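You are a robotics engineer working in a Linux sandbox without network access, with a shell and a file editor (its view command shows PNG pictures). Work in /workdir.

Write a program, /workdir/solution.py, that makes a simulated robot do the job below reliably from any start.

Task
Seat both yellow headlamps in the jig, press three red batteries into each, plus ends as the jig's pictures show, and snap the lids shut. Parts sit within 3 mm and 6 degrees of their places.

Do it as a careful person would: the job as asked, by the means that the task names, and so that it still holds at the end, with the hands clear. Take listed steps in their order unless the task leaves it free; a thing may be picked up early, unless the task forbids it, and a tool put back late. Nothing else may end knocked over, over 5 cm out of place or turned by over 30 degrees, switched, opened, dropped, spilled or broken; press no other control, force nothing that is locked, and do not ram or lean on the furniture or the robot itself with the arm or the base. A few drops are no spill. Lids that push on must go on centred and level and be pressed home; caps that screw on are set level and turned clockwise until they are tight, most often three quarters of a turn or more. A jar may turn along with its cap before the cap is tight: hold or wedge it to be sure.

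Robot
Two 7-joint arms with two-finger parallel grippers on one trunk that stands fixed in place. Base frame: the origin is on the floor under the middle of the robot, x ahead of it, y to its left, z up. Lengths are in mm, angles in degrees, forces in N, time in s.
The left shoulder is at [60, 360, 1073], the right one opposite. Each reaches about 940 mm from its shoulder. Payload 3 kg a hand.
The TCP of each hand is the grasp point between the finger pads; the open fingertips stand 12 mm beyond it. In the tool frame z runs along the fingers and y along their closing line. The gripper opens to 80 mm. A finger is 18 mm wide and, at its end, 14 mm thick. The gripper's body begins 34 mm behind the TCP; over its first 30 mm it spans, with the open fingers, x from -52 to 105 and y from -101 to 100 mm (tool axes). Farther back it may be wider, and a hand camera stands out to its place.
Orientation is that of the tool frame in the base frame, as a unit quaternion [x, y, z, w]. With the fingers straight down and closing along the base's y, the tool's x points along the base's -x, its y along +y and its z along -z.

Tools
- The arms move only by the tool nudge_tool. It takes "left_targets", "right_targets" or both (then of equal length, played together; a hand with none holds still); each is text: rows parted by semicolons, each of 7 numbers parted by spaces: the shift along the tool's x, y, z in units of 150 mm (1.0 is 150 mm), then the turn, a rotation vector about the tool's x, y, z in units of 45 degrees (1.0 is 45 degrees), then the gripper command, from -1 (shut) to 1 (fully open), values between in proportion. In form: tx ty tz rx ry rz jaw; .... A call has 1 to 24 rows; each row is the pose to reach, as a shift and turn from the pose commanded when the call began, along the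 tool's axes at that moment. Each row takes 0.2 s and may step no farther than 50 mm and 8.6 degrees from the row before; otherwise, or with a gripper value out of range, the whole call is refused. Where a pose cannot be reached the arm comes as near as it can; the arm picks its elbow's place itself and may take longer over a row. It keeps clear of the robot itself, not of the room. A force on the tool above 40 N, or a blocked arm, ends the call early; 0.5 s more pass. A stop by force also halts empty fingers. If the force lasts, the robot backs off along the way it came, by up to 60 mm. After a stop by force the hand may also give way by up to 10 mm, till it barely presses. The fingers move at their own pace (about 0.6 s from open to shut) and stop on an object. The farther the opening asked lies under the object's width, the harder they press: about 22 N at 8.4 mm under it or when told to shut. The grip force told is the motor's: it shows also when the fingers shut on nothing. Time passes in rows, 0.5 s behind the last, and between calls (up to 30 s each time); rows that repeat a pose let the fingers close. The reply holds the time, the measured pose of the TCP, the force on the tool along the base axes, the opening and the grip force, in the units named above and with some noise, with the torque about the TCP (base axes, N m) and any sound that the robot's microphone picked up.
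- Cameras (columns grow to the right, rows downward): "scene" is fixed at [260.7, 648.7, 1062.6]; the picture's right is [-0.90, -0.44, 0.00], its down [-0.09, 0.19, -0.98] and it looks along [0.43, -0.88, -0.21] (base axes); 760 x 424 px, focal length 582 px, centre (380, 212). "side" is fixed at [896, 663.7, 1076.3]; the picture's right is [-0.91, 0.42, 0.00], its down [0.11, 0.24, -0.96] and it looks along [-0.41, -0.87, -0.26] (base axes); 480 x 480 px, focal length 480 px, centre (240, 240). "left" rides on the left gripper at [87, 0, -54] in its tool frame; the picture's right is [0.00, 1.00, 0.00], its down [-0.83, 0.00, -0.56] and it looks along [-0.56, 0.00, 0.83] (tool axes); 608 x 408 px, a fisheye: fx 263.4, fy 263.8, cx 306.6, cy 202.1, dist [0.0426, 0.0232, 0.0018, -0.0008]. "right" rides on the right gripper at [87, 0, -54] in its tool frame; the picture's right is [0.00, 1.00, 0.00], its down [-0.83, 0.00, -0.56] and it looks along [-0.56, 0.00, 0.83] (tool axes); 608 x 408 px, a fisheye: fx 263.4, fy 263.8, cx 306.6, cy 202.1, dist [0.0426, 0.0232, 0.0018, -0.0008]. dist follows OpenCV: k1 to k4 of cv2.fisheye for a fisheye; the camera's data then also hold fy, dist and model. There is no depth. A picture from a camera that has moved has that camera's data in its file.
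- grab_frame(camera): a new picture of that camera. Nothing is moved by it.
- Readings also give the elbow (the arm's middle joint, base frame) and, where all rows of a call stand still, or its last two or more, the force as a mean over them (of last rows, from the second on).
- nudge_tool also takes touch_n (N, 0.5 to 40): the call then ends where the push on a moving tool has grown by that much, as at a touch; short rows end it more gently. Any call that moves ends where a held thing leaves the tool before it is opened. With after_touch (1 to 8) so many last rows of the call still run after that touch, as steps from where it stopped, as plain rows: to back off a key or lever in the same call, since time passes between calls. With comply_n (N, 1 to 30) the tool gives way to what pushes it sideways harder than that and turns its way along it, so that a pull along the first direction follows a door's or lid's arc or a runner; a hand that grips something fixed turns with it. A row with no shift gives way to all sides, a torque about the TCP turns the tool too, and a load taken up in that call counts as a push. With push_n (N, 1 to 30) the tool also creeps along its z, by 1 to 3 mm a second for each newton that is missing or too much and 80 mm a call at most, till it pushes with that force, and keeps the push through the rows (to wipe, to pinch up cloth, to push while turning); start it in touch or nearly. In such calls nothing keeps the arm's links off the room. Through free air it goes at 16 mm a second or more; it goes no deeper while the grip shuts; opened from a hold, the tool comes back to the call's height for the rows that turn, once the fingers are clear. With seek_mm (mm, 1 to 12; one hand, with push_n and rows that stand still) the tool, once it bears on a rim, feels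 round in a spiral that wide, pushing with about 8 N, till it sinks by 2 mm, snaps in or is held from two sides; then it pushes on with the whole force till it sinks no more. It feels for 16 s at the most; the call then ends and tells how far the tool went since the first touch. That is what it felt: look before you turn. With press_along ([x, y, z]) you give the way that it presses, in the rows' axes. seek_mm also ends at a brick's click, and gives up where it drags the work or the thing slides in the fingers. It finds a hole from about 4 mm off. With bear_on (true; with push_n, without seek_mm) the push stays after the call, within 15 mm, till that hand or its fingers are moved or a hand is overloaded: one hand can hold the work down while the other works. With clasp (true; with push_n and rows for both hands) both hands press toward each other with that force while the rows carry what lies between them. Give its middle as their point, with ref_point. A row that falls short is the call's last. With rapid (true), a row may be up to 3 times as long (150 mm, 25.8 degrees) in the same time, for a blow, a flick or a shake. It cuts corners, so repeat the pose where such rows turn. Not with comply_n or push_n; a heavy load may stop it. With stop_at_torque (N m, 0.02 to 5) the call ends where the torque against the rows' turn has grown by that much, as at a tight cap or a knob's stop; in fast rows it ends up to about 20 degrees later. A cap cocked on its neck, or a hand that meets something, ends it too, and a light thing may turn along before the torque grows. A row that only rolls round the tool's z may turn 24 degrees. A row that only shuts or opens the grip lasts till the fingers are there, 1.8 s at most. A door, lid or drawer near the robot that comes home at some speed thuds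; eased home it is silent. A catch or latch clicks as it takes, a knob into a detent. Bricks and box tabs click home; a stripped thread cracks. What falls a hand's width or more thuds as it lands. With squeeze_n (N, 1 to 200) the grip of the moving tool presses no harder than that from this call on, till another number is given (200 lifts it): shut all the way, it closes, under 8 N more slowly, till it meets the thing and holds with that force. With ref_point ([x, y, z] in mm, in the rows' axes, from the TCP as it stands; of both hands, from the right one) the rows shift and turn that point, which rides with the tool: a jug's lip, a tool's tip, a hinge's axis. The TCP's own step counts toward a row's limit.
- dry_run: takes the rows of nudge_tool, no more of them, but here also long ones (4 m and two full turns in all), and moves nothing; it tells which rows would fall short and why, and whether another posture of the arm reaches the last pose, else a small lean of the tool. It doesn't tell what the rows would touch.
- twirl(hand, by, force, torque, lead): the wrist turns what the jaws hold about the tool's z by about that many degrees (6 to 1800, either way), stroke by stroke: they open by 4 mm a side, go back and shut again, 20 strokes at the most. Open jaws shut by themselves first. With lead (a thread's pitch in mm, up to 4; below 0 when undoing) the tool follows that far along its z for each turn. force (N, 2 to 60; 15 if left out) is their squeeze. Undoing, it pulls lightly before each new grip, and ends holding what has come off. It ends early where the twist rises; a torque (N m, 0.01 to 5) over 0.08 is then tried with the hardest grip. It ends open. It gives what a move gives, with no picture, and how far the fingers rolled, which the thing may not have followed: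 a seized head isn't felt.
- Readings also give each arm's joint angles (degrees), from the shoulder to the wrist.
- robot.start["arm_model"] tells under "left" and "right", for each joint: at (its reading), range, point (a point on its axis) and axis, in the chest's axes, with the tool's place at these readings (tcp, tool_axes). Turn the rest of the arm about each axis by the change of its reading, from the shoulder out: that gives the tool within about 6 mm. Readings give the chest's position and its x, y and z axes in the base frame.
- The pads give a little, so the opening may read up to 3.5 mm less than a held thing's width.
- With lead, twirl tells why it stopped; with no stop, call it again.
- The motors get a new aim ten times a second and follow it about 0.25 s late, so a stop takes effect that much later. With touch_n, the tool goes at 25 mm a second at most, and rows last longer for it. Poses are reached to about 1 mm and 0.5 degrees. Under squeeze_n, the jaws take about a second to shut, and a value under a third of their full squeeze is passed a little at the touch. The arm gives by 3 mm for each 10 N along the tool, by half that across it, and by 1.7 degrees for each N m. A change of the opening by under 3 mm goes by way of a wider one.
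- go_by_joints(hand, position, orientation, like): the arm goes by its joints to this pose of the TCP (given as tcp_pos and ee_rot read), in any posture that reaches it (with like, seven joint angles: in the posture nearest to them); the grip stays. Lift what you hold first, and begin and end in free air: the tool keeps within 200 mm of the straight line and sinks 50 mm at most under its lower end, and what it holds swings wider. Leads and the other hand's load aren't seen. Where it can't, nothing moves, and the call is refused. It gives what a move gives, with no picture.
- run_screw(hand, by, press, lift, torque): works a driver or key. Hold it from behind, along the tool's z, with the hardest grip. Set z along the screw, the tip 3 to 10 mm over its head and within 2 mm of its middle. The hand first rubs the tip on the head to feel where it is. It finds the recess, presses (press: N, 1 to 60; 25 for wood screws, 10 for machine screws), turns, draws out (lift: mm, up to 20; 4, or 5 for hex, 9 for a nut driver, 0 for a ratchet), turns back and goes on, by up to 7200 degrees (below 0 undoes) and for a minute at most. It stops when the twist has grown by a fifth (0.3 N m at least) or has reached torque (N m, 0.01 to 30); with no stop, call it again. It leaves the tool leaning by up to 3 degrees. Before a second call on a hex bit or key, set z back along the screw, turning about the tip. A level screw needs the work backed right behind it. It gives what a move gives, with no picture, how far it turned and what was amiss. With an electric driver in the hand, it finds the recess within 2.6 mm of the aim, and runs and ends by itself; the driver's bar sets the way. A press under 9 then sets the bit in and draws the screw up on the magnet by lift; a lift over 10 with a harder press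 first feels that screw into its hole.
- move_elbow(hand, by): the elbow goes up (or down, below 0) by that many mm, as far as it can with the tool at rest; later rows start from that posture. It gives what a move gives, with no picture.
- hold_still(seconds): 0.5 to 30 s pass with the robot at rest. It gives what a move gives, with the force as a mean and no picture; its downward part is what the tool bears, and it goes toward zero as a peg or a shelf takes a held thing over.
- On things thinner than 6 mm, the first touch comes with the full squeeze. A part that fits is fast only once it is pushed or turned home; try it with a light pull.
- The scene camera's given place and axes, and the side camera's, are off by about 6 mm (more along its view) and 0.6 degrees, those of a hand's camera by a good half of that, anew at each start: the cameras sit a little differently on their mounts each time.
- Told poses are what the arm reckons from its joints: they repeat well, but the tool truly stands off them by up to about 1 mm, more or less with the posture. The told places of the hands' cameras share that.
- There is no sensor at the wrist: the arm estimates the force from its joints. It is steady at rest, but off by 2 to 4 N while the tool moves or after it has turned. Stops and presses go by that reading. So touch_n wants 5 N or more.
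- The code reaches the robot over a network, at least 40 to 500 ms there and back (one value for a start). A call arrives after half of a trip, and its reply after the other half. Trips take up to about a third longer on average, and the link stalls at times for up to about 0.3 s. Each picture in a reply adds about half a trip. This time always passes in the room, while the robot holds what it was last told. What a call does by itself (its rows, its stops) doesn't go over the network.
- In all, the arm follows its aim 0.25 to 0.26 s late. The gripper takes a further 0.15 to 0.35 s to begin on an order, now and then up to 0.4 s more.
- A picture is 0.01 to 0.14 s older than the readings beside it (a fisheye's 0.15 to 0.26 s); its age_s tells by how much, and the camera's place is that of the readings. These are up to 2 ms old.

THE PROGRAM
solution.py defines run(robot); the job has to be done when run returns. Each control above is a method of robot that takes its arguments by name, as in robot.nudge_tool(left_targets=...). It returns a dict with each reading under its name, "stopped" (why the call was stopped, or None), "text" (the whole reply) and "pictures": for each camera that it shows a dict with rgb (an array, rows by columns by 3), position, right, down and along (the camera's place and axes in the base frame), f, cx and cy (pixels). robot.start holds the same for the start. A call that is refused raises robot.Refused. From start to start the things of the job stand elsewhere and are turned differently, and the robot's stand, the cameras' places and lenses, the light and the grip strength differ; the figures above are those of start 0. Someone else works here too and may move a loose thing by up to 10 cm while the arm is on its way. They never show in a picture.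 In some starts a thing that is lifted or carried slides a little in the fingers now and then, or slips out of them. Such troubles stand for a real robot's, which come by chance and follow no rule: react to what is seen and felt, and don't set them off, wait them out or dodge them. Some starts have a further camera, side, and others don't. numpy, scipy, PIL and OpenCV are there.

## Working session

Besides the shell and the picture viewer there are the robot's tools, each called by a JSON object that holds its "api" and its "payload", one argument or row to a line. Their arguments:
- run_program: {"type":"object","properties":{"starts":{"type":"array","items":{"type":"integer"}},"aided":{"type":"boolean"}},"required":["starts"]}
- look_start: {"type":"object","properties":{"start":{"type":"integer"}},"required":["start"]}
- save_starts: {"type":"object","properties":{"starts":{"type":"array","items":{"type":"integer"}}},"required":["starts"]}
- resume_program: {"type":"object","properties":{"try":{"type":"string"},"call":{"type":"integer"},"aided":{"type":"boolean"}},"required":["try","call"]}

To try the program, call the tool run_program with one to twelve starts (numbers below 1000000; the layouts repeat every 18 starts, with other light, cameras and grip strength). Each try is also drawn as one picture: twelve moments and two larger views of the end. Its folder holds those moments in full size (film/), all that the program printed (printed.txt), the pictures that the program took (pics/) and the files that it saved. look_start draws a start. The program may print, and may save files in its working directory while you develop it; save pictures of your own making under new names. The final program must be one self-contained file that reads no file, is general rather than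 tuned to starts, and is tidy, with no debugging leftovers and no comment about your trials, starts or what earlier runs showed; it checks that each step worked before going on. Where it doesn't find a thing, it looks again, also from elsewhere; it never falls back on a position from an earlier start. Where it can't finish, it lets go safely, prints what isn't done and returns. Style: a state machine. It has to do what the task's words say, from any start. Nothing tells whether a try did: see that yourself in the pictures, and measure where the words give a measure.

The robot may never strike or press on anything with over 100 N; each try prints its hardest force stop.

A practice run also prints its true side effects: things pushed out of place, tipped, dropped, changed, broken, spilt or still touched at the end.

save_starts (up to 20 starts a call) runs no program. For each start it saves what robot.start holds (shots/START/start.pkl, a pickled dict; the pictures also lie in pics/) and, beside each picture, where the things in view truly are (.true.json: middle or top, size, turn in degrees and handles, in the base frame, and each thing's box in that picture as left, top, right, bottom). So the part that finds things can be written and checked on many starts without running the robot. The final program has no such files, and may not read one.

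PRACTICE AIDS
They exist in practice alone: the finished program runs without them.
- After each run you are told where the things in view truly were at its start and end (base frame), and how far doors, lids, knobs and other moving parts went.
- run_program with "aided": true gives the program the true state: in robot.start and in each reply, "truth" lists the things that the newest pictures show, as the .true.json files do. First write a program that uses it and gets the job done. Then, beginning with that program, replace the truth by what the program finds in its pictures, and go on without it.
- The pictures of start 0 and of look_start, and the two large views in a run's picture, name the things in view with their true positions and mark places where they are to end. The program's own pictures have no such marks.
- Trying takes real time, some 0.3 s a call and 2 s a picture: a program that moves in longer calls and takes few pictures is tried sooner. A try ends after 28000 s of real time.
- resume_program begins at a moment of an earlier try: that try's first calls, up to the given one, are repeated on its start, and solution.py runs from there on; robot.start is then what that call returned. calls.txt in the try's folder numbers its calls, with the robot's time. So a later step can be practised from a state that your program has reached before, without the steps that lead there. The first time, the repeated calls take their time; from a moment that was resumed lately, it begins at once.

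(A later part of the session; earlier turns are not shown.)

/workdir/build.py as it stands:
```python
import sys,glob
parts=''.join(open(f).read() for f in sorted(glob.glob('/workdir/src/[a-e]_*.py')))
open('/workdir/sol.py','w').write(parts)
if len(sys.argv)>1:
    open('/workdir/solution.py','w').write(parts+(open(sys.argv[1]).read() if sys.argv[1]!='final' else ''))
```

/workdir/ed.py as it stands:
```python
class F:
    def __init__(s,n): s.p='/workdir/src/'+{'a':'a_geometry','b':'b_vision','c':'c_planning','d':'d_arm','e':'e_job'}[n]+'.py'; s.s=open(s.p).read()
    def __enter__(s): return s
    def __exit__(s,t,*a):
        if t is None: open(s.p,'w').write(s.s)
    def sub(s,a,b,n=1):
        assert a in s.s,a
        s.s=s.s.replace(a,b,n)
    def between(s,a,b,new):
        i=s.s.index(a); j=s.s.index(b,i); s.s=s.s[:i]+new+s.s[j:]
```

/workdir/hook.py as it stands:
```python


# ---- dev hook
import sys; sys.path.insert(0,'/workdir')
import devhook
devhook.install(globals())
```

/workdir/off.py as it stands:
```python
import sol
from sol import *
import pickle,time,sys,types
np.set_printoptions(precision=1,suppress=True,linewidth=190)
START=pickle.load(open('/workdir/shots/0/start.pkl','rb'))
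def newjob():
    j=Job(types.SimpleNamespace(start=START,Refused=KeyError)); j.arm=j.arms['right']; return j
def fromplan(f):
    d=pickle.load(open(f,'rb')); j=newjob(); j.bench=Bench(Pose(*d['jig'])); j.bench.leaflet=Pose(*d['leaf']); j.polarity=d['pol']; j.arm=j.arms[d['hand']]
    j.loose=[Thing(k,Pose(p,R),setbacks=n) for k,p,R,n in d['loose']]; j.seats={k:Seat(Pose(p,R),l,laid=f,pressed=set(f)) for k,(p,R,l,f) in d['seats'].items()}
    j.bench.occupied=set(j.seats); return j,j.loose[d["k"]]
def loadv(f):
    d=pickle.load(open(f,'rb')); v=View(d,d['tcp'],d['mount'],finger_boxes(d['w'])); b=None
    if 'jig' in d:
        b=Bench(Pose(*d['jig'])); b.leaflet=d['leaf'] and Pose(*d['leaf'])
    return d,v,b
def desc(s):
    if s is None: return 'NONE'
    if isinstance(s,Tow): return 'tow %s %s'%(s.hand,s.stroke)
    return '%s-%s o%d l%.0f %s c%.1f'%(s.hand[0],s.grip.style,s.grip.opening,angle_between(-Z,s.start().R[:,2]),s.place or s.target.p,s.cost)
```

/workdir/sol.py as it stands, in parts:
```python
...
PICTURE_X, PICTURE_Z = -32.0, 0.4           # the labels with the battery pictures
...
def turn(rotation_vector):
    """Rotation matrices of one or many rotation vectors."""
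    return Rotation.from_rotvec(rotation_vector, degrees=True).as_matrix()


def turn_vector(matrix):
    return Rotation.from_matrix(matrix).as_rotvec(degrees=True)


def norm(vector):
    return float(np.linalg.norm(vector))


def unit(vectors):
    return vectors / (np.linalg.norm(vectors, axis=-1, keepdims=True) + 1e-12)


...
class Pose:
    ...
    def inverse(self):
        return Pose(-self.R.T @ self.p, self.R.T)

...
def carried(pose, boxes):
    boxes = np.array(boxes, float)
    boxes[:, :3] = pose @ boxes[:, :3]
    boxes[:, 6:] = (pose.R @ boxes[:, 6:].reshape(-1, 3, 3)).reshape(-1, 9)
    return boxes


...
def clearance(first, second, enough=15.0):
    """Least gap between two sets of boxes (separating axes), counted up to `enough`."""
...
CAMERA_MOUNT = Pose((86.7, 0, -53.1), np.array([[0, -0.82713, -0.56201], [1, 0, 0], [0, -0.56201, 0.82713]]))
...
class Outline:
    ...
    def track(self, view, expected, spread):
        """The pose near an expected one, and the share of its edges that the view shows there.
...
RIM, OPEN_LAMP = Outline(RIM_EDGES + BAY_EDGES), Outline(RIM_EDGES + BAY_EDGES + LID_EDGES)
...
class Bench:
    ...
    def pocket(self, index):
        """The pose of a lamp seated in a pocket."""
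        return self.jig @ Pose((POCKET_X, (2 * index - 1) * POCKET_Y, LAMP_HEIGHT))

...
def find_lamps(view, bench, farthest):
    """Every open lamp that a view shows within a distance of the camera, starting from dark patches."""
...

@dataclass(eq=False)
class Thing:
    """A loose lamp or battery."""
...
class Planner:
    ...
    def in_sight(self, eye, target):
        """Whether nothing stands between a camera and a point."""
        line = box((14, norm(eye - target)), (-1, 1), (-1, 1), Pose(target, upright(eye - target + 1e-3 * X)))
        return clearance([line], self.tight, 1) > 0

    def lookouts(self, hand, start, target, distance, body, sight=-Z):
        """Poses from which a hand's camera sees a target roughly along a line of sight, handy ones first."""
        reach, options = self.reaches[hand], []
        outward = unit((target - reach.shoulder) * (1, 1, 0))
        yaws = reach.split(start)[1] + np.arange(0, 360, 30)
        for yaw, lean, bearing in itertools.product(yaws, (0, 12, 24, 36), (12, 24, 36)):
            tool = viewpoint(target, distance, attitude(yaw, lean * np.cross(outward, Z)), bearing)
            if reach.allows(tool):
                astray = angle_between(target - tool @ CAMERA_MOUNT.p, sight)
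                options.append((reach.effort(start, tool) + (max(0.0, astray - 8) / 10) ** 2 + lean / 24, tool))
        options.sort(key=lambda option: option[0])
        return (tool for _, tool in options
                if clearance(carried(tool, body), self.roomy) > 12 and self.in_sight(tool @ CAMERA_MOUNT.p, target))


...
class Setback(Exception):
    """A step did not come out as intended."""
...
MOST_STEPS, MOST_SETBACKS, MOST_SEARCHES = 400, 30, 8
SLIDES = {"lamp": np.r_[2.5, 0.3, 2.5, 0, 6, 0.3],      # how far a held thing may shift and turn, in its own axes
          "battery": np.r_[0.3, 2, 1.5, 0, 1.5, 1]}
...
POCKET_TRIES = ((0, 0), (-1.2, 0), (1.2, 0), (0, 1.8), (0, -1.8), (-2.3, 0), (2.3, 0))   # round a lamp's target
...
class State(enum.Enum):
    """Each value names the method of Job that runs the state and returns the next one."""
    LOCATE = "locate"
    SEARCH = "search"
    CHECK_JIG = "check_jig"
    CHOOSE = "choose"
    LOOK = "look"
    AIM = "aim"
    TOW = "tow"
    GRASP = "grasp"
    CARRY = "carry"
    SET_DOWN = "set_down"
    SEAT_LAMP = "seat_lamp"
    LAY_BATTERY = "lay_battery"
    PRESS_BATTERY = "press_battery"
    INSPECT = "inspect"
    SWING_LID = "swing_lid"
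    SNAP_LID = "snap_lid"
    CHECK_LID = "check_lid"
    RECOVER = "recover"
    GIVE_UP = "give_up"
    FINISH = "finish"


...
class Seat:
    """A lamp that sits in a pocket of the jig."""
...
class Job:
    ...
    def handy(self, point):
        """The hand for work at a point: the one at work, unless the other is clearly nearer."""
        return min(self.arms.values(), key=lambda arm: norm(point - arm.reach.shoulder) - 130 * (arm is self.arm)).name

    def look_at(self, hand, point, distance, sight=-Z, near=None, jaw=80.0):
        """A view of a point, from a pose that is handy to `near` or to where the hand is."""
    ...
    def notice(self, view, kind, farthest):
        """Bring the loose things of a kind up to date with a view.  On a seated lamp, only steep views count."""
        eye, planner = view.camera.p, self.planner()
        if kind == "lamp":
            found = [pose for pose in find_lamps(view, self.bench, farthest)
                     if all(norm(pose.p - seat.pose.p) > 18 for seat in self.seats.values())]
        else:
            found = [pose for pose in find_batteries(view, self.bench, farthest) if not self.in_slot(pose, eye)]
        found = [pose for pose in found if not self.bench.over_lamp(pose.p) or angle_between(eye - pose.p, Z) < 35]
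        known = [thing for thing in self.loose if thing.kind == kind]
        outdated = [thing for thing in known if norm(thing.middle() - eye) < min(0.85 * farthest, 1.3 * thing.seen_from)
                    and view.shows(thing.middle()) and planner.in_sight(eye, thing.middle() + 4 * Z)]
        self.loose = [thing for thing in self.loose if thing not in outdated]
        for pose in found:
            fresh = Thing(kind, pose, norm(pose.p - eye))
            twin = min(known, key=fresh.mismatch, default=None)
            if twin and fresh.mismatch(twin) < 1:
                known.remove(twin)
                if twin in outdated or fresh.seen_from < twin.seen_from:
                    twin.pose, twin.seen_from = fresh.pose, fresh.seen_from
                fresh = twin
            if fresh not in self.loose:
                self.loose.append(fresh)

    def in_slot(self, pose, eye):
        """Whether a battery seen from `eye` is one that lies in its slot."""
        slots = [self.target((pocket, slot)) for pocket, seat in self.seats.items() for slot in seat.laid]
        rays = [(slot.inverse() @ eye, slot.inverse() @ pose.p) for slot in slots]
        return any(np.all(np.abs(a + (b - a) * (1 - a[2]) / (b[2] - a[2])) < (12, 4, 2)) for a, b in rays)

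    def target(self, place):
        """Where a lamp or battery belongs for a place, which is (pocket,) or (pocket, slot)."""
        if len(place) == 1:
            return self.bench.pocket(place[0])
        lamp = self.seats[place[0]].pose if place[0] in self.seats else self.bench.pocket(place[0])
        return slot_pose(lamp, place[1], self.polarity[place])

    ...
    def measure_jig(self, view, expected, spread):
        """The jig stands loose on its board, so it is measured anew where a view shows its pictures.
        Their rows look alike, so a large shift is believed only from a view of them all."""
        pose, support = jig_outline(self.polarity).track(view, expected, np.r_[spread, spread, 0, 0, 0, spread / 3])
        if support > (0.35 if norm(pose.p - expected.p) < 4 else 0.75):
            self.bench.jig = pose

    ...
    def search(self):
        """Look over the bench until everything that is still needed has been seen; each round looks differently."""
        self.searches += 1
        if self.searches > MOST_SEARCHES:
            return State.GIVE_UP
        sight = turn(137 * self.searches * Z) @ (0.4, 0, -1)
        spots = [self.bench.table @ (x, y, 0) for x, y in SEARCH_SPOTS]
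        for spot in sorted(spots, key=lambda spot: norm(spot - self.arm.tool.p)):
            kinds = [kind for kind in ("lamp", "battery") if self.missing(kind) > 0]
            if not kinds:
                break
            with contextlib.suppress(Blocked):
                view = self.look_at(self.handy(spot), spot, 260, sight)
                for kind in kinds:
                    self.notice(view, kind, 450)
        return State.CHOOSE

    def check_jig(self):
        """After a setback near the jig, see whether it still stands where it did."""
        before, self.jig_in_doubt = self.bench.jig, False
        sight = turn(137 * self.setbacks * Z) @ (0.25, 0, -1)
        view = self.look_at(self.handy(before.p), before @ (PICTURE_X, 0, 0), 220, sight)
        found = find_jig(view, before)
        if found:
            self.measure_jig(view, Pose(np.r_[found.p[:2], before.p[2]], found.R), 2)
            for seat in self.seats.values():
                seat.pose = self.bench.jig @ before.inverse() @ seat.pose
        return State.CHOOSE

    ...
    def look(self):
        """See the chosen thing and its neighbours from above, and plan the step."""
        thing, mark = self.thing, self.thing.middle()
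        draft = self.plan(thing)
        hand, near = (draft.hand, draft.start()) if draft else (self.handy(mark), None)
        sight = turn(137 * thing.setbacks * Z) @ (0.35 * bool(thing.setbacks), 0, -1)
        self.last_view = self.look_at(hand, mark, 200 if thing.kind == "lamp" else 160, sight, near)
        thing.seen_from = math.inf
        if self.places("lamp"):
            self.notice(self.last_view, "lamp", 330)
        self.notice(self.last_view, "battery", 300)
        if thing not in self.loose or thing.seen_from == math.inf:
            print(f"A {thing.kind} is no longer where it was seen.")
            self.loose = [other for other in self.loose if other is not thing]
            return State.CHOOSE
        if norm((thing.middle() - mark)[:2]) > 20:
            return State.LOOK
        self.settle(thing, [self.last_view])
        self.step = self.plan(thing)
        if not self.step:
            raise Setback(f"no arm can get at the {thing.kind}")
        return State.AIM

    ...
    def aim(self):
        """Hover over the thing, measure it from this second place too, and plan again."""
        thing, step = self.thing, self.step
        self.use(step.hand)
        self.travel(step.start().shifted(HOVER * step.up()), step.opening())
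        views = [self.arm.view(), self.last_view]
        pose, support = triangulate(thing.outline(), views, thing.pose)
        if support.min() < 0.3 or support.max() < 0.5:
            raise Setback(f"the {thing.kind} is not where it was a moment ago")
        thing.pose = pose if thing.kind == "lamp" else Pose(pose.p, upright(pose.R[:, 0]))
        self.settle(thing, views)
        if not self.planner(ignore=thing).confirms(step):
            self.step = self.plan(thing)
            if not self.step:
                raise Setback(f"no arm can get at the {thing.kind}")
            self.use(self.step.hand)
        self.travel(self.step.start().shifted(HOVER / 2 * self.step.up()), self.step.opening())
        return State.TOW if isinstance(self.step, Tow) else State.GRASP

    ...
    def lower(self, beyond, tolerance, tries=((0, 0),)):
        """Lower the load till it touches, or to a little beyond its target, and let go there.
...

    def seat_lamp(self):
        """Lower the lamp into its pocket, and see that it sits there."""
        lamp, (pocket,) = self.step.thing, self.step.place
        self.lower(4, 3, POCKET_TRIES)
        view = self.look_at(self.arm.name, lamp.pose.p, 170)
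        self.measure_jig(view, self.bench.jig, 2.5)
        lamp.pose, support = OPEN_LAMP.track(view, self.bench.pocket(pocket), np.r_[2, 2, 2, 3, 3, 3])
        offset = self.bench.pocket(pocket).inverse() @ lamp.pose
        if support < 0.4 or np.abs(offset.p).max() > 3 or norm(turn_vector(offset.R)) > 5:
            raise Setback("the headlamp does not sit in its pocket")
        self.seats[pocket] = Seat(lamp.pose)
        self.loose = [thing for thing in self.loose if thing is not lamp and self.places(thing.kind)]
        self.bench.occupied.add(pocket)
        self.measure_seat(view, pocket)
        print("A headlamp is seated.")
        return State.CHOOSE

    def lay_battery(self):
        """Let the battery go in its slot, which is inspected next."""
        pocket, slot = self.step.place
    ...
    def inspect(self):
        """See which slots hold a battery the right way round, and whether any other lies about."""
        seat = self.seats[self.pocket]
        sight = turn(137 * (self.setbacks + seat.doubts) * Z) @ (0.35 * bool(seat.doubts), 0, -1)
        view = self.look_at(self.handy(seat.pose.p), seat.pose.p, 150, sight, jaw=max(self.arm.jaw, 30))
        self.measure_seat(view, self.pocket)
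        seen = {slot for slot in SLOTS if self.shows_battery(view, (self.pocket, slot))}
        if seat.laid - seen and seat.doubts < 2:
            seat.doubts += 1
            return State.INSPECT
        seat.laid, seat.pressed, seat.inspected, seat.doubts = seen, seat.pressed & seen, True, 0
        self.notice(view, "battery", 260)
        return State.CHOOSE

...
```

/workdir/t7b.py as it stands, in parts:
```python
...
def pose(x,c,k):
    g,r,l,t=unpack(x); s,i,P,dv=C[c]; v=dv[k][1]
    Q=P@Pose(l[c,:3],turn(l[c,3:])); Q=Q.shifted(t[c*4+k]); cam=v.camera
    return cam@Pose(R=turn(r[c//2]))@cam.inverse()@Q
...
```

```bash
cd /workdir && cat > t40.py <<'EOF'
from ed import *
with F('e') as f:
    f.sub('np.r_[2.5, 0.3, 2.5, 0, 6, 0.3],      #', 'np.r_[2.5, 0.7, 2.5, 3, 6, 1],        #')
    f.sub('''    SEAT_LAMP = "seat_lamp"
''','''    SEAT_LAMP = "seat_lamp"
    CHECK_LAMP = "check_lamp"
''')
    f.sub('''            found = [pose for pose in find_lamps(view, self.bench, farthest)
                     if all(norm(pose.p - seat.pose.p) > 18 for seat in self.seats.values())]
''','''            found = [pose for pose in find_lamps(view, self.bench, farthest) if not self.in_pocket(pose, eye)]
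''')
    f.sub('''    def in_slot(self, pose, eye):
''','''    def in_pocket(self, pose, eye):
        """Whether a lamp seen from `eye` is a seated one; one view tells its direction better than its distance."""
        return any(norm(np.cross(unit(pose.p - eye), seat.pose.p - eye)) < 18 for seat in self.seats.values())

    def in_slot(self, pose, eye):
''')
    f.sub('''        sight = turn(137 * self.searches * Z) @ (0.4, 0, -1)
''','''        sight = line_of_sight(self.searches, 0.4)
''')
    f.sub('''        sight = turn(137 * self.setbacks * Z) @ (0.25, 0, -1)
        view = self.look_at(self.handy(before.p), before @ (PICTURE_X, 0, 0), 220, sight)
''','''        view = self.look_at(self.handy(before.p), before @ (PICTURE_X, 0, 0), 220, line_of_sight(self.setbacks, 0.25))
''')
    f.sub('''        sight = turn(137 * thing.setbacks * Z) @ (0.35 * bool(thing.setbacks), 0, -1)
        self.last_view = self.look_at(hand, mark, 200 if thing.kind == "lamp" else 160, sight, near)
''','''        distance = 200 if thing.kind == "lamp" else 160
        self.last_view = self.look_at(hand, mark, distance, line_of_sight(thing.setbacks), near)
''')
    f.sub('''        sight = turn(137 * (self.setbacks + seat.doubts) * Z) @ (0.35 * bool(seat.doubts), 0, -1)
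''','''        sight = line_of_sight(self.setbacks + seat.doubts if seat.doubts else 0)
''')
    f.sub('support.max() < 0.5:','support.max() < 0.42:')
    f.between('    def seat_lamp(self):','        self.seats[pocket] = Seat(lamp.pose)','''    def seat_lamp(self):
        """Lower the lamp into its pocket."""
        self.lower(4, 3, POCKET_TRIES)
        return State.CHECK_LAMP

    def check_lamp(self):
        """See that the lamp sits in its pocket.  Glare can mislead, so a bad view is followed by two others."""
        lamp, (pocket,) = self.step.thing, self.step.place
        for doubts in range(3):
            view = self.look_at(self.arm.name, self.step.target.p, 170, line_of_sight(doubts))
            self.measure_jig(view, self.bench.jig, 2.5)
            lamp.pose, support = OPEN_LAMP.track(view, self.bench.pocket(pocket), np.r_[2, 2, 2, 3, 3, 3])
            offset = self.bench.pocket(pocket).inverse() @ lamp.pose
            in_place = np.all(np.abs(offset.p) < (3, 3, 3 + doubts)) and norm(turn_vector(offset.R)) < 5
            if in_place and support > 0.4:
                break
        else:
            raise Setback("the headlamp does not sit in its pocket")
''')
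with F('c') as f:
    f.sub('''@dataclass(eq=False)
class Thing:''','''def line_of_sight(count, slope=0.35):
    """Straight down for a first look; for each further one, at a slope from another side."""
    return turn(137 * count * Z) @ (slope * bool(count), 0, -1)


@dataclass(eq=False)
class Thing:''')
    f.sub('''        """Poses from which a hand's camera sees a target roughly along a line of sight, handy ones first."""
''','''        """Poses from which a hand's camera sees a target roughly along a line of sight, handy ones first.
        Those from which something seems to hide it come last."""
''')
    f.sub('''        return (tool for _, tool in options
                if clearance(carried(tool, body), self.roomy) > 12 and self.in_sight(tool @ CAMERA_MOUNT.p, target))
''','''        free, spare = itertools.tee(tool for _, tool in options if clearance(carried(tool, body), self.roomy) > 12)
        return itertools.chain((tool for tool in free if self.in_sight(tool @ CAMERA_MOUNT.p, target)), spare)
''')
EOF
python t40.py && python build.py hook.py && python -m pyflakes sol.py 2>&1 | head; awk 'length>120' sol.py | head; cat seq.py | head -40
```

```text
python3.13: No module named pyflakes
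"""Dry run of the state machine on perfect knowledge."""
import sol
from off import *
L=pickle.load(open('tmp/layouts.pkl','rb')); C=pickle.load(open('tmp/leaflets.pkl','rb'))
TRUE_LEAF={0:(952,-63,-91),2:(1023,-96,-92),14:(1004,70,-93),17:(944,29,-89)}
def world(s):
    tj=np.array([t for t in L[s] if t['name']=='lamp jig'][0]['centre'])*[1,1,0]+[0,0,767]
    bench=Bench(Pose(tj)); bench.leaflet=Pose(np.r_[C[s][2][0][:2],744],C[s][2][1])@Pose((-4,0,0)); things=[]
    if s in TRUE_LEAF: x,y,a=TRUE_LEAF[s]; bench.leaflet=level((x,y,740),a+90)@Pose((-100.5,0,4))
    for t in L[s]:
        if t['name']=='winter headlamp':
            lid=min((u for u in L[s] if u['name']=='winter headlamp lid'),key=lambda u:norm(np.array(u['pivot'])-t['centre']))
            y=unit(np.array(lid['axis'])); h=np.array(lid['handles'][0])-lid['pivot']; h-=y*(h@y)
            x=turn(-2.7*y)@unit(h); R=np.stack([x,y,np.cross(x,y)],1)
            if t['tilt']<2: R=turn((t['yaw']-90)*Z)
            things.append(Thing('lamp',Pose(np.array(t['centre'])+R[:,2]*10.5+[0,0,.4],R)))
        if t['name']=='lithium battery':
            p=level(np.array(t['centre'])+[0,0,.25],t['yaw']); h=t['foot_top_z'][1]-t['foot_top_z'][0]
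            if h>18:
                a=math.degrees(math.asin((h-13)/44.5)); sg=1 if bench.floor(p@(22,0,0))>bench.floor(p@(-22,0,0)) else -1
                p=p@Pose(R=turn(-sg*a*Y))
            things.append(Thing('battery',p))
    return bench,things
class FV:
    def without(s,b): return s
def play(self,poses,jaw=None,**o):
    self.jaw=self.jaw if jaw is None else jaw; self.tool=poses[-1]; self.width=self.jaw; self.reply={'text':'click','stopped':None}
    for p in poses:
        if self.reach.spare(p)<-3: print('   reach',self.reach.spare(p))
Arm.fold=lambda s:setattr(s,'tool',s.reach.rest); Arm.play=play; Arm.view=lambda s,p=None:FV(); Arm.holds=lambda s,w:True
sol.triangulate=lambda o,v,p:(p,np.ones(2)); Outline.track=lambda s,v,e,sp:(e,1)
class J(Job):
    def notice(s,v,k,f):
        for t in s.loose: t.seen_from=100
    def settle(s,t,v): pass
    def shows_battery(s,v,p): return p[1] in s.seats[p[0]].laid
    def locate(s): return State.CHOOSE
    def search(s): return State.GIVE_UP
    def aim(s):
        r=Job.aim(s); s.out.append('%s %s: %s'%(s.thing.kind[0],(s.bench.jig.inverse()@s.thing.pose.p)[:2].round().astype(int),desc(s.step))); return r
```

```bash
cd /workdir && cat > t41.py <<'EOF'
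from ed import *
with F('e') as f:
    f.sub('''            in_place = np.all(np.abs(offset.p) < (3, 3, 3 + doubts)) and norm(turn_vector(offset.R)) < 5
            if in_place and support > 0.4:
''','''            if support > 0.4 and np.all(np.abs(offset.p) < (3, 3, 4)) and norm(turn_vector(offset.R)) < 5:
''')
EOF
python t41.py && python build.py hook.py && awk 'length>120' sol.py | head; python seq.py 14 2>&1 | tail -5 | cut -c1-400
```

```text
14 [768.  70.] 15s steps 11 tows 0 [] 0
```

{"api": "run_program", "payload": {
  "starts": [39668,7021],
  "aided": true
}}

```text
start 39668: the program ran to its end; ended at 579 s after 306 calls; force stops 0; side effects: none; picture: runs/036_start39668/film.png
truly, at the start (base frame, mm): winter headlamp middle [666.0, 240.0, 761.0], turned -83.0 degrees; lithium battery middle [901.0, -181.0, 745.0], turned 136.0 degrees; lithium battery middle [647.0, -1.0, 745.0], turned 47.0 degrees; lithium battery middle [834.0, 242.0, 756.0], turned -167.0 degrees; winter headlamp middle [646.0, 94.0, 756.0], turned 136.0 degrees; lithium battery middle [790.0, -184.0, 756.0], turned 17.0 degrees; lithium battery middle [843.0, -18.0, 756.0], turned 105.0 degrees; lithium battery middle [688.0, -89.0, 756.0], turned -98.0 degrees; headlamp button middle [687.0, 243.0, 767.0], slid to -0.0 (shut 0.0, open 2.0); battery contact spring middle [667.0, 217.0, 768.0], slid to -0.0 (shut 0.0, open 3.0); winter headlamp lid middle [626.0, 234.0, 752.0], turned to 179.9 degrees (shut 0.0, open 180.0); winter headlamp lid middle [673.0, 124.0, 769.0], turned to 179.9 degrees (shut 0.0, open 180.0); headlamp button middle [632.0, 79.0, 752.0], slid to -0.0 (shut 0.0, open 2.0); lamp jig middle [768.0, 70.0, 762.0], turned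 -90.0 degrees; lamp kit board middle [775.0, 50.0, 751.0], turned -90.0 degrees
truly, at the end (base frame, mm): winter headlamp middle [785.0, 19.0, 777.0], turned 90.0 degrees; lithium battery middle [773.0, 20.0, 782.0], turned 90.0 degrees; lithium battery middle [773.0, 121.0, 782.0], turned 90.0 degrees; lithium battery middle [797.0, 20.0, 782.0], turned 90.0 degrees; winter headlamp middle [786.0, 120.0, 777.0], turned 90.0 degrees; lithium battery middle [785.0, 18.0, 782.0], turned -90.0 degrees; lithium battery middle [785.0, 119.0, 782.0], turned -90.0 degrees; lithium battery middle [797.0, 121.0, 782.0], turned 90.0 degrees; door middle [150.0, -622.0, 999.0], turned to 0.0 degrees (shut 0.0, open 100.0)
truly, parts that move: headlamp button slides from 0 (shut) to 2 (open) mm: -0 at the start, -0 to -0 on the way, -0 at the end; battery contact spring slides from 0 (shut) to 3 (open) mm: -0 at the start, -0 to 1.6 on the way, 1.4 at the end; winter headlamp lid turns from 0 (shut) to 180 (open) degrees: 179.9 at the start, 179.9 to 179.9 on the way, 179.9 at the end; winter headlamp lid turns from 0 (shut) to 180 (open) degrees: 179.9 at the start, 179.9 to 180 on the way, 180 at the end; door turns from 0 (shut) to 100 (open) degrees: 0 at the start, 0 to 0 on the way, 0 at the end; winter headlamp lid turns from 0 (shut) to 180 (open) degrees: 179.9 at the start, -0 to 180 on the way, -0 at the end; winter headlamp lid turns from 0 (shut) to 180 (open) degrees: 179.8 at the start, 179.8 to 179.9 on the way, 179.9 at the end; winter headlamp lid turns from 0 (shut) to 180 (open) degrees: 180 at the start, -0 to 180 on the way, -0 at the end
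A battery is moved to a handier spot.
A headlamp is seated.
A headlamp is seated.
A battery is pressed in.
Setback in AIM: the battery is not where it was a moment ago
A battery is moved to a handier spot.
A battery is pressed in.
A battery is pressed in.
A battery is moved to a handier spot.
A battery is pressed in.
A battery is moved to a handier spot.
A battery is pressed in.
A battery is pressed in.
A lid is snapped shut.
A lid is snapped shut.
Both headlamps are loaded and shut.

start 7021: the program ran to its end; ended at 548 s after 294 calls; force stops 0; side effects: none; picture: runs/036_start7021/film.png
truly, at the start (base frame, mm): winter headlamp middle [571.0, 156.0, 750.0], turned 50.0 degrees; lithium battery middle [799.0, 186.0, 756.0], turned 120.0 degrees; lithium battery middle [818.0, -189.0, 745.0], turned 149.0 degrees; lithium battery middle [817.0, 117.0, 756.0], turned 147.0 degrees; winter headlamp middle [635.0, 379.0, 751.0], turned -22.0 degrees; lithium battery middle [795.0, -140.0, 756.0], turned 138.0 degrees; lithium battery middle [591.0, -144.0, 745.0], turned 125.0 degrees; lithium battery middle [679.0, -187.0, 745.0], turned -141.0 degrees; headlamp button middle [554.0, 170.0, 749.0], slid to -0.0 (shut 0.0, open 2.0); winter headlamp lid middle [619.0, 341.0, 758.0], turned to 180.0 degrees (shut 0.0, open 180.0); winter headlamp lid middle [602.0, 130.0, 757.0], turned to 180.0 degrees (shut 0.0, open 180.0); battery contact spring middle [656.0, 371.0, 757.0], slid to -0.0 (shut 0.0, open 3.0); headlamp button middle [643.0, 399.0, 749.0], slid to -0.0 (shut 0.0, open 2.0); lamp jig middle [718.0, 120.0, 762.0], turned -90.0 degrees; lamp kit board middle [725.0, 100.0, 751.0], turned -90.0 degrees
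truly, at the end (base frame, mm): winter headlamp middle [735.0, 171.0, 777.0], turned 90.0 degrees; lithium battery middle [723.0, 171.0, 782.0], turned 90.0 degrees; lithium battery middle [747.0, 72.0, 782.0], turned 90.0 degrees; lithium battery middle [736.0, 71.0, 782.0], turned -90.0 degrees; winter headlamp middle [736.0, 71.0, 777.0], turned 90.0 degrees; lithium battery middle [723.0, 72.0, 782.0], turned 90.0 degrees; lithium battery middle [747.0, 171.0, 782.0], turned 90.0 degrees; lithium battery middle [735.0, 170.0, 782.0], turned -90.0 degrees; headlamp button middle [714.0, 171.0, 776.0], slid to -0.0 (shut 0.0, open 2.0); winter headlamp lid middle [735.0, 171.0, 792.0], turned to -0.0 degrees (shut 0.0, open 180.0); door middle [100.0, -572.0, 999.0], turned to 0.0 degrees (shut 0.0, open 100.0); lamp jig middle [718.0, 120.0, 762.0], turned -90.0 degrees
truly, parts that move: headlamp button slides from 0 (shut) to 2 (open) mm: -0 at the start, -0 to -0 on the way, -0 at the end; winter headlamp lid turns from 0 (shut) to 180 (open) degrees: 180 at the start, 180 to 180 on the way, 180 at the end; winter headlamp lid turns from 0 (shut) to 180 (open) degrees: 180 at the start, 180 to 180 on the way, 180 at the end; battery contact spring slides from 0 (shut) to 3 (open) mm: -0 at the start, -0 to 1.6 on the way, 1.4 at the end; door turns from 0 (shut) to 100 (open) degrees: 0 at the start, 0 to 0 on the way, 0 at the end; winter headlamp lid turns from 0 (shut) to 180 (open) degrees: 180 at the start, -0 to 180 on the way, -0 at the end; winter headlamp lid turns from 0 (shut) to 180 (open) degrees: 180 at the start, 180 to 180 on the way, 180 at the end; winter headlamp lid turns from 0 (shut) to 180 (open) degrees: 180 at the start, 180 to 180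 on the way, 180 at the end
A battery is moved to a handier spot.
A battery is moved to a handier spot.
A headlamp is seated.
A headlamp is seated.
A battery is pressed in.
A battery is pressed in.
A battery is pressed in.
A battery is pressed in.
A battery is pressed in.
Setback in PRESS_BATTERY: the battery stands 10 mm proud of its slot
Setback in PRESS_BATTERY: the battery stands 8 mm proud of its slot
A battery is pressed in.
A lid is snapped shut.
A lid is snapped shut.
Both headlamps are loaded and shut.
```

```bash
cd /workdir && grep -n -B22 -A22 '!!' runs/036_start39668/log.txt | cut -c1-230; grep -n MOVED runs/036_start*/log.txt
```

```text
142-     #81 t=145 l [790.5 128.9 800.6] yaw -1 lean 12 f [-0.6  3.5 11.6] w 0.0 e308  
143-     #82 t=147 l [789.4 128.9 833. ] yaw -1 lean 12 f [ 0.6 -0.3  1.4] w 0.0 e311  
144-choose@82 [('b', 843, 245, 755, 0), ('b', 903, -181, 744, 0), ('b', 648, -2, 744, 0), ('b', 790, -186, 756, 0), ('b', 688, -90, 755, 0)]
145-inspect 
146-     #83 t=149 l [832.5 148.5 881. ] yaw 29 lean 0 f [-0.6 -0.9  1.1] w 30.0 e288  
147-     pic v021
148-     track RIM [784.6 121.1 787.8] d [0.6 2.  0.4] [0.1 0.  0. ] sup 0.73 TRUE [786.0, 120.0, 777.0] y90.0 t0
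149-     track BATTERY [772.8 120.9 782.8] d [-0.2 -0.  -0.1] [0.  0.1 0. ] sup 0.07 TRUE [785.0, 119.0, 782.0] y-90.0 t31
150-     track BATTERY [784.7 120.5 781.7] d [ 0.5  0.1 -1.2] [-0.   1.2  0.3] sup 0.97 TRUE [785.0, 119.0, 782.0] y-90.0 t31
151-     plus 0.56
152-     track BATTERY [796.4 120.8 782.8] d [-0.2 -0.  -0. ] [-0.  -0.1  0. ] sup 0.03 TRUE [785.0, 119.0, 782.0] y-90.0 t31
153-choose@84 [('b', 843, 245, 755, 0), ('b', 903, -181, 744, 0), ('b', 648, -2, 744, 0), ('b', 790, -186, 756, 0), ('b', 688, -90, 755, 0)]
154-look [842.7 245.3 755.4]
155-     plan left sides open 24 [772.8 200.1 755.6] cost 0.6 0.6s
156-     #85 t=153 l [859.  296.4 858.5] yaw 72 lean 0 f [ 0.8 -2.2  2.9] w 80.0 e340  
157-     pic v022
158-     plan left ends open 57 (1, 0) cost 0.4 0.7s
159-aim 
160-     #87 t=158 l [832.6 241.9 796.8] yaw -77 lean 0 f [-0.5  1.6  0.1] w 57.0 e356  
161-     #88 t=159 l [833.3 243.6 795.9] yaw -77 lean 0 f [-0.7  3.2  0. ] w 57.0 e354  
162-     pic v023
163-     tri [832.9 242.5 755.6] -> [833.2 242.5 756.1] yaw -168 tilt 5 [ 22. 100.] TRUE [834.0, 242.0, 756.0] y-167.0 t0
164:  !! Setback('the battery is not where it was a moment ago')
165-recover 
166-choose@89 [('b', 903, -181, 744, 0), ('b', 648, -2, 744, 0), ('b', 790, -186, 756, 0), ('b', 688, -90, 755, 0), ('b', 833, 243, 756, 1)]
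167-inspect 
168-     #90 t=162 l [796.9  66.9 881.9] yaw -77 lean 0 f [ 0.4  2.8 -0.3] w 57.0 e274  
169-     pic v024
170-     track RIM [786.3 121.1 787.4] d [2.3 2.  0. ] [ 0.  -0.   1.4] sup 0.60 TRUE [786.0, 120.0, 777.0] y90.0 t0
171-     track BATTERY [774.5 120.9 782.9] d [0. 0. 0.] [0. 0. 0.] sup 0.00 TRUE [785.0, 119.0, 782.0] y-90.0 t31
172-     track BATTERY [786.6 120.4 781.9] d [ 0.7  0.2 -1. ] [-0.  -0.2 -1.1] sup 0.95 TRUE [785.0, 119.0, 782.0] y-90.0 t31
173-     plus 0.47
174-     track BATTERY [798.1 121.5 782.7] d [ 0.1 -0.  -0.2] [ 0.  -1.5  0. ] sup 0.05 TRUE [785.0, 119.0, 782.0] y-90.0 t31
175-choose@91 [('b', 903, -181, 744, 0), ('b', 648, -2, 744, 0), ('b', 790, -186, 756, 0), ('b', 688, -90, 755, 0), ('b', 833, 243, 756, 1)]
176-look [647.5  -1.9 744.3]
177-     plan left sides open 24 [622.8  20.1 744.6] cost 3.4 1.5s
178-     #92 t=168 l [684.6  36.2 847.3] yaw 46 lean 0 f [0.1 0.2 2.2] w 80.0 e264  
179-     pic v025
180-     plan left sides open 24 [622.8  20.1 744.6] cost 1.9 2.0s
181-aim 
182-     #94 t=172 l [640.8  -5.4 784.7] yaw 46 lean 0 f [-1.7 -0.4  2.2] w 24.3 e237  
183-     pic v026
184-     tri [646.1  -0.3 744.6] -> [646.3  -0.8 745.3] yaw 47 tilt 4 [70. 75.] TRUE [647.0, -1.0, 745.0] y47.0 t60
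185-     #96 t=173 l [642.3  -5.6 768.9] yaw 47 lean 0 f [ 0.4 -0.5  1.9] w 24.3 e236  
186-grasp 
runs/036_start39668/log.txt:31:     MOVED winter headlamp [650. 238. 756.]
```

```bash
cd /workdir && n=$(grep -n '!!' runs/036_start7021/log.txt | head -1 | cut -d: -f1); sed -n "$((n-45)),$((n+120))p" runs/036_start7021/log.txt | cut -c1-210
```

```text
     track BATTERY [736.4 170.7 782.5] d [ 0.7  0.4 -1. ] [0.  0.6 0.6] sup 1.00 TRUE [736.0, 169.0, 782.0] y-90.0 t15
     plus 0.51
     track BATTERY [747.8 171.8 784.1] d [ 0.4 -0.1  0.6] [-0.   0.1 -0. ] sup 0.05 TRUE [736.0, 169.0, 782.0] y-90.0 t15
choose@202 [('b', 589, -144, 744, 0)]
look [ 589.1 -144.2  744.1]
     plan left ends open 57 (1, 2) cost 0.1 0.8s
     #203 t=375 l [ 548.2 -176.4  845.7] yaw -144 lean 0 f [-1.1 -0.3  1. ] w 80.0 e197  
     pic v049
     plan left ends open 57 (1, 2) cost 0.1 1.6s
aim 
     #205 t=378 l [ 591.  -143.1  786.3] yaw -145 lean 0 f [-0.8  0.8  2.2] w 57.0 e204  
     pic v050
     tri [ 590.9 -143.5  745.2] -> [ 590.9 -143.8  744.7] yaw 125 tilt 3 [80. 75.] TRUE [591.0, -144.0, 745.0] y125.0 t150
     #207 t=379 l [ 591.5 -144.1  769.7] yaw -145 lean 0 f [-2.1  0.4  2.7] w 57.0 e201  
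grasp 
     #208 t=381 l [ 590.4 -143.5  753.9] yaw -145 lean 0 f [ 3.5 -0.6 -0.2] w 57.0 e197  
     #209 t=383 l [ 590.3 -143.5  753.6] yaw -145 lean 0 f [ 2.5 -0.5 -0.3] w 43.8 e197  
     #210 t=384 l [ 590.3 -143.6  785.8] yaw -145 lean 0 f [ 1.7  1.5 -2.2] w 43.8 e203  
carry 
     #211 t=387 l [747.5 171.3 832.4] yaw -180 lean 0 f [ 2.8 -0.6 -1.6] w 43.8 e367  
     pic v051
     track BATTERY [747.7 171.4 824. ] d [ 0.1 -0.2  0.1] [-0.   0.4  0. ] sup 0.78 TRUE [748.0, 171.0, 824.0] y90.0 t150
     track RIM [735.6 168.8 788. ] d [ 1.7 -0.8  0. ] [ 0. -0. -0.] sup 0.50 TRUE [736.0, 170.0, 777.0] y90.0 t0
lay_battery 
     #213 t=388 l [747.7 168.1 813. ] yaw -180 lean 0 f [ 2.3 -1.  -2.2] w 43.8 e364  
     #214 t=390 l [747.7 167.9 801. ] yaw -180 lean 0 f [-0.4  1.   0.6] w 43.8 e363  
     #215 t=392 l [747.7 168.  801. ] yaw -180 lean 0 f [-0.4  1.9  1.1] w 52.8 e363  
     #216 t=394 l [747.5 167.9 840.7] yaw -180 lean 0 f [-0.3  0.   0. ] w 52.8 e365  
choose@216 []
inspect 
     #217 t=395 l [680.1 169.4 881.3] yaw -180 lean 0 f [-1.5  0.8  0.8] w 52.8 e381  
     pic v052
     track RIM [735.3 171.3 788.3] d [1.3 1.8 0.3] [ 0.  -0.  -0.3] sup 0.59 TRUE [736.0, 170.0, 777.0] y90.0 t0
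     track BATTERY [723.3 172.  782.7] d [ 0.6  0.2 -0.8] [-0.  -0.   0.3] sup 0.97 TRUE [724.0, 171.0, 782.0] y90.0 t1
     plus 0.46
     track BATTERY [735.7 170.7 782.3] d [ 0.7  0.4 -1.2] [0.  1.3 0.7] sup 0.75 TRUE [736.0, 169.0, 782.0] y-90.0 t15
     plus 0.47
     track BATTERY [747.3 170.6 783.4] d [-0.7 -0.2 -0.1] [0.  4.2 0.8] sup 0.80 TRUE [748.0, 169.0, 787.0] y90.0 t147
     plus 0.52
choose@218 []
press_battery 
     #219 t=398 l [751.3 163.4 829.7] yaw -180 lean 12 f [ 0.7 -0.3 -1.9] w 0.0 e363  
     #220 t=400 l [752.5 163.2 815. ] yaw -180 lean 12 f [ 0.6  0.9 -1. ] w 0.0 e362  
     #221 t=402 l [752.4 163.7 810.4] yaw -180 lean 12 f [-0.8  0.9  4.1] w 0.0 e362 stopped in row 8 (left hand): the force on the tool changed by as much as was asked; the c 
     #222 t=404 l [752.  163.3 849.3] yaw -180 lean 12 f [-1.  -1.   0.1] w 0.0 e366  
  !! Setback('the battery stands 10 mm proud of its slot')
recover 
choose@222 []
check_jig 
     #223 t=406 l [644.3 119.4 929.2] yaw -180 lean 0 f [-0.1  0.9  0.3] w 79.9 e362  
     pic v053
     track JIG [719.3 121.5 767. ] d [ 0.  0. -0.] [ 0. -0.  0.] sup 1.00 TRUE [718.0, 120.0, 762.0] y-90.0 t0
choose@224 []
inspect 
     #225 t=407 l [681.5 173.7 881.4] yaw -180 lean 0 f [-0.9 -0.9  0.6] w 79.9 e380  
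     pic v054
     track RIM [736.  171.  788.3] d [ 0.1 -0.5  0.3] [ 0.   0.1 -0.1] sup 0.62 TRUE [736.0, 170.0, 777.0] y90.0 t0
     track BATTERY [723.7 171.7 782. ] d [ 0.7  0.5 -1.5] [ 0.   1.  -0.4] sup 0.88 TRUE [724.0, 171.0, 782.0] y90.0 t1
     plus 0.44
     track BATTERY [736.3 170.4 782.1] d [ 0.6  0.2 -1.4] [-0.   1.1  0.2] sup 0.75 TRUE [736.0, 169.0, 782.0] y-90.0 t15
     plus 0.46
     track BATTERY [747.9 170.4 783.5] d [-0.6 -0.   0. ] [0.  2.9 1. ] sup 0.80 TRUE [748.0, 169.0, 787.0] y91.0 t148
     plus 0.52
choose@226 []
press_battery 
     #227 t=410 l [752.7 162.3 829.8] yaw -180 lean 12 f [-1.7  1.2  0.3] w 0.0 e362  
     #228 t=412 l [752.8 162.9 815.5] yaw -180 lean 12 f [-1.9  1.4  0.8] w 0.0 e361  
     #229 t=414 l [752.9 163.6 809.3] yaw -180 lean 12 f [-0.1 -1.2  0.8] w 0.0 e361 stopped in row 8 (left hand): the force on the tool changed by as much as was asked; the c 
     #230 t=416 l [752.4 163.6 849.6] yaw -180 lean 12 f [ 0.3 -2.4 -1.9] w 0.0 e364  
  !! Setback('the battery stands 8 mm proud of its slot')
recover 
choose@230 []
check_jig 
     #231 t=418 l [651.2 100.9 928.5] yaw -150 lean 0 f [ 0.5 -1.1  0.1] w 79.7 e341  
     pic v055
     track JIG [718.5 122.  767. ] d [ 0.1  0.  -0. ] [ 0. -0.  0.] sup 1.00 TRUE [718.0, 120.0, 762.0] y-90.0 t0
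choose@232 []
inspect 
     #233 t=420 l [687.2 144.6 881.3] yaw -150 lean 0 f [ 0.9 -1.1 -0.5] w 79.7 e354  
     pic v056
     track RIM [735.4 171.3 788.2] d [ 0.4 -0.8  0.2] [ 0.1  0.1 -0.2] sup 0.59 TRUE [736.0, 170.0, 777.0] y90.0 t0
     track BATTERY [723.2 171.8 781.8] d [ 0.6  0.4 -1.7] [-0.   0.7  0.1] sup 0.93 TRUE [724.0, 171.0, 782.0] y90.0 t1
     plus 0.54
     track BATTERY [735.8 170.5 782.2] d [ 0.7  0.3 -1.3] [-0.   0.9  0.2] sup 0.75 TRUE [736.0, 169.0, 782.0] y-90.0 t15
     plus 0.48
     track BATTERY [747.6 172.  784.9] d [ 0.7 -0.3  1.4] [0.  4.4 0.9] sup 0.80 TRUE [748.0, 170.0, 786.0] y90.0 t149
     plus 0.47
choose@234 []
press_battery 
     #235 t=423 l [751.6 162.7 830.2] yaw -180 lean 12 f [-0.5 -2.8 -0.4] w 0.0 e361  
     #236 t=424 l [752.1 163.1 815.4] yaw -180 lean 12 f [ 0.9 -2.   2.1] w 0.0 e360  
     #237 t=427 l [752.8 163.  800.3] yaw -180 lean 12 f [-2.   2.4 10.9] w 0.0 e358  
     #238 t=429 l [752.7 163.7 833.7] yaw -180 lean 12 f [-1.2 -1.  -2.9] w 0.0 e362  
choose@238 []
inspect 
     #239 t=430 l [679.3 171.6 881.2] yaw -180 lean 0 f [ 0.8  0.5 -1.3] w 30.0 e379  
     pic v057
     track RIM [735.6 171.2 788.3] d [ 0.6 -0.8  0.3] [ 0.   0.  -0.3] sup 0.63 TRUE [736.0, 170.0, 777.0] y90.0 t0
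     track BATTERY [723.4 171.9 782.2] d [ 0.7  0.5 -1.3] [-0.   0.8 -0.4] sup 0.90 TRUE [724.0, 171.0, 782.0] y90.0 t1
     plus 0.49
     track BATTERY [735.9 170.5 782.4] d [ 0.7  0.3 -1.1] [0.  0.4 0.5] sup 0.82 TRUE [736.0, 169.0, 782.0] y-90.0 t15
     plus 0.53
     track BATTERY [747.4 171.9 782.3] d [ 0.7  0.  -1.2] [0.  0.2 0.2] sup 0.75 TRUE [748.0, 171.0, 782.0] y90.0 t149
     plus 0.44
choose@240 []
swing_lid 
     #241 t=434 l [784.8  73.8 827.3] yaw -180 lean 0 f [-1.9 -0.6 -2. ] w 76.2 e291  
     #242 t=437 l [785.1  73.3 784.8] yaw -180 lean 0 f [1.1 0.9 1.1] w 76.2 e286  
     #243 t=439 l [785.2  72.8 785.2] yaw -180 lean 0 f [1.6 0.8 1.1] w 65.2 e286  
     #244 t=442 l [780.1  73.  804.9] yaw -180 lean 40 f [ 2.2 -2.5  2. ] w 65.1 e252  
     #245 t=443 l [780.   74.  803.4] yaw -180 lean 40 f [2.9 0.7 0.7] w 76.1 e252  
     #246 t=446 l [780.2  73.9 803.6] yaw -180 lean 0 f [ 1.4  1.1 -1.1] w 76.1 e291  
     #247 t=448 l [780.5  72.8 803.8] yaw -180 lean 0 f [1.9 0.1 1.1] w 65.6 e290  
     #248 t=450 l [764.6  73.  816.1] yaw -180 lean 40 f [ 2.6 -0.6  2.4] w 65.6 e250  
     #249 t=452 l [764.8  74.2 815. ] yaw -180 lean 40 f [ 1.4 -0.6 -0.3] w 75.6 e249  
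     #250 t=454 l [764.2  73.4 814.8] yaw -180 lean 0 f [ 1.  -1.6  0. ] w 75.6 e300  
     #251 t=456 l [764.   73.1 815.5] yaw -180 lean 0 f [ 1.  -3.3  0.6] w 65.6 e301  
     #252 t=459 l [745.6  72.6 814.7] yaw -180 lean 40 f [ 1.2 -2.2  0.8] w 65.6 e242  
     #253 t=460 l [745.8  73.9 813.4] yaw -179 lean 40 f [ 1.5 -0.4 -2.1] w 75.6 e242  
     #254 t=463 l [745.2  72.7 813.4] yaw -180 lean 0 f [ 1.5  0.5 -2.1] w 75.6 e307  
     #255 t=465 l [745.6  72.8 813.7] yaw -180 lean 0 f [ 0.9 -2.2  0.6] w 65.4 e307  
     #256 t=467 l [734.4  72.5 805.8] yaw -180 lean 28 f [ 0.6 -2.2 -0.3] w 65.4 e281  
     #257 t=469 l [734.   73.4 804.8] yaw -180 lean 28 f [ 2.2  0.3 -1.9] w 76.4 e281  
     #258 t=470 l [734.3  73.5 845.1] yaw -180 lean 28 f [ 2.5 -0.2 -0.6] w 76.4 e290  
check_lid 
     #259 t=474 l [736.3  91.3 881.3] yaw -120 lean 12 f [ 2.1 -0.5 -0.3] w 80.0 e311  
     pic v058
     lid 20.0 [([739.0, 72.0, 801.0], 27.3), ([777.0, 170.0, 784.0], 180.0)]
choose@260 []
snap_lid 
     #261 t=477 l [730.5  73.6 855.3] yaw -180 lean 12 f [ 1.6 -0.3 -0.7] w 0.0 e316  
     #262 t=478 l [730.6  73.1 839.8] yaw -179 lean 12 f [1.9 0.7 0.6] w 0.0 e313  
     #263 t=482 l [730.2  73.  806.5] yaw -180 lean 12 f [-2.5  0.9  5.3] w 0.0 e309  ['heard: click']
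     #264 t=484 l [730.5  73.4 843. ] yaw -180 lean 12 f [-0.4 -0.2 -1.4] w 0.0 e313  
check_lid 
     #265 t=487 l [736.4  91.3 880.8] yaw -120 lean 12 f [-0.9 -1.6 -1.7] w 79.7 e313  
     pic v059
     lid 0.0 [([735.0, 71.0, 792.0], -0.0), ([777.0, 170.0, 784.0], 180.0)]
choose@266 []
swing_lid 
     #267 t=490 l [783.9 171.6 826.8] yaw -180 lean 0 f [-2.2 -1.  -0.2] w 75.7 e348  
     #268 t=493 l [784.1 170.6 784.9] yaw -180 lean 0 f [ 2.7 -0.9  0. ] w 75.7 e342  
     #269 t=495 l [784.7 171.  785.3] yaw -180 lean 0 f [ 1.7  0.  -0.1] w 65.2 e343  
     #270 t=498 l [779.3 171.5 804.1] yaw -180 lean 40 f [2.7 1.8 0.8] w 65.3 e258  
     #271 t=499 l [780.  171.2 803.5] yaw -180 lean 40 f [-0.1  1.7 -1.3] w 76.3 e258  
     #272 t=502 l [779.3 171.  803.6] yaw -180 lean 0 f [ 1.1  0.9 -0.1] w 76.3 e348  
     #273 t=504 l [779.3 171.1 803.5] yaw -180 lean 0 f [ 1.5  0.9 -0.3] w 65.6 e348  
     #274 t=506 l [763.9 170.9 815.7] yaw -180 lean 40 f [ 2.3  0.6 -0.4] w 65.5 e261  
     #275 t=508 l [764.3 171.3 815.6] yaw -180 lean 40 f [ 1.7 -1.3  0.8] w 75.5 e257  
     #276 t=510 l [763.7 170.9 814.1] yaw -180 lean 0 f [3.1 1.5 1. ] w 75.5 e354  
     #277 t=512 l [764.3 171.5 814.5] yaw -180 lean 0 f [2.9 1.2 0.6] w 65.5 e355  
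     #278 t=515 l [744.6 171.  814.5] yaw -180 lean 40 f [ 2.6 -0.2 -0.7] w 65.5 e248  
     #279 t=517 l [744.7 171.  814.4] yaw -180 lean 40 f [ 3.6 -0.9 -1. ] w 75.5 e248  
     #280 t=519 l [744.7 171.  813.5] yaw -180 lean 0 f [ 1.5  1.6 -1.2] w 75.5 e355  
     #281 t=522 l [744.6 170.8 813.5] yaw -180 lean 0 f [ 1.4  0.8 -0.7] w 65.6 e355  
     #282 t=524 l [734.7 171.2 805.6] yaw -180 lean 28 f [0.9 0.3 0.7] w 65.6 e315  
     #283 t=525 l [734.6 171.1 805.6] yaw -180 lean 28 f [ 2.   0.1 -0.9] w 75.6 e313  
     #284 t=527 l [734.7 171.1 844.9] yaw -180 lean 28 f [ 1.6  0.5 -1.4] w 75.6 e324  
check_lid 
     #285 t=530 l [735.8 187.2 881.4] yaw -120 lean 12 f [ 0.9 -1.2 -1.7] w 79.6 e344  
     pic v060
     lid 24.0 [([740.0, 171.0, 802.0], 32.6), ([735.0, 71.0, 792.0], -0.0)]
choose@286 []
snap_lid 
     #287 t=533 l [729.6 171.6 854.8] yaw -180 lean 12 f [0.4 0.5 0.4] w 0.0 e358  
     #288 t=534 l [730.4 170.9 840.2] yaw -180 lean 12 f [ 1.7  1.8 -0.8] w 0.0 e356  
```

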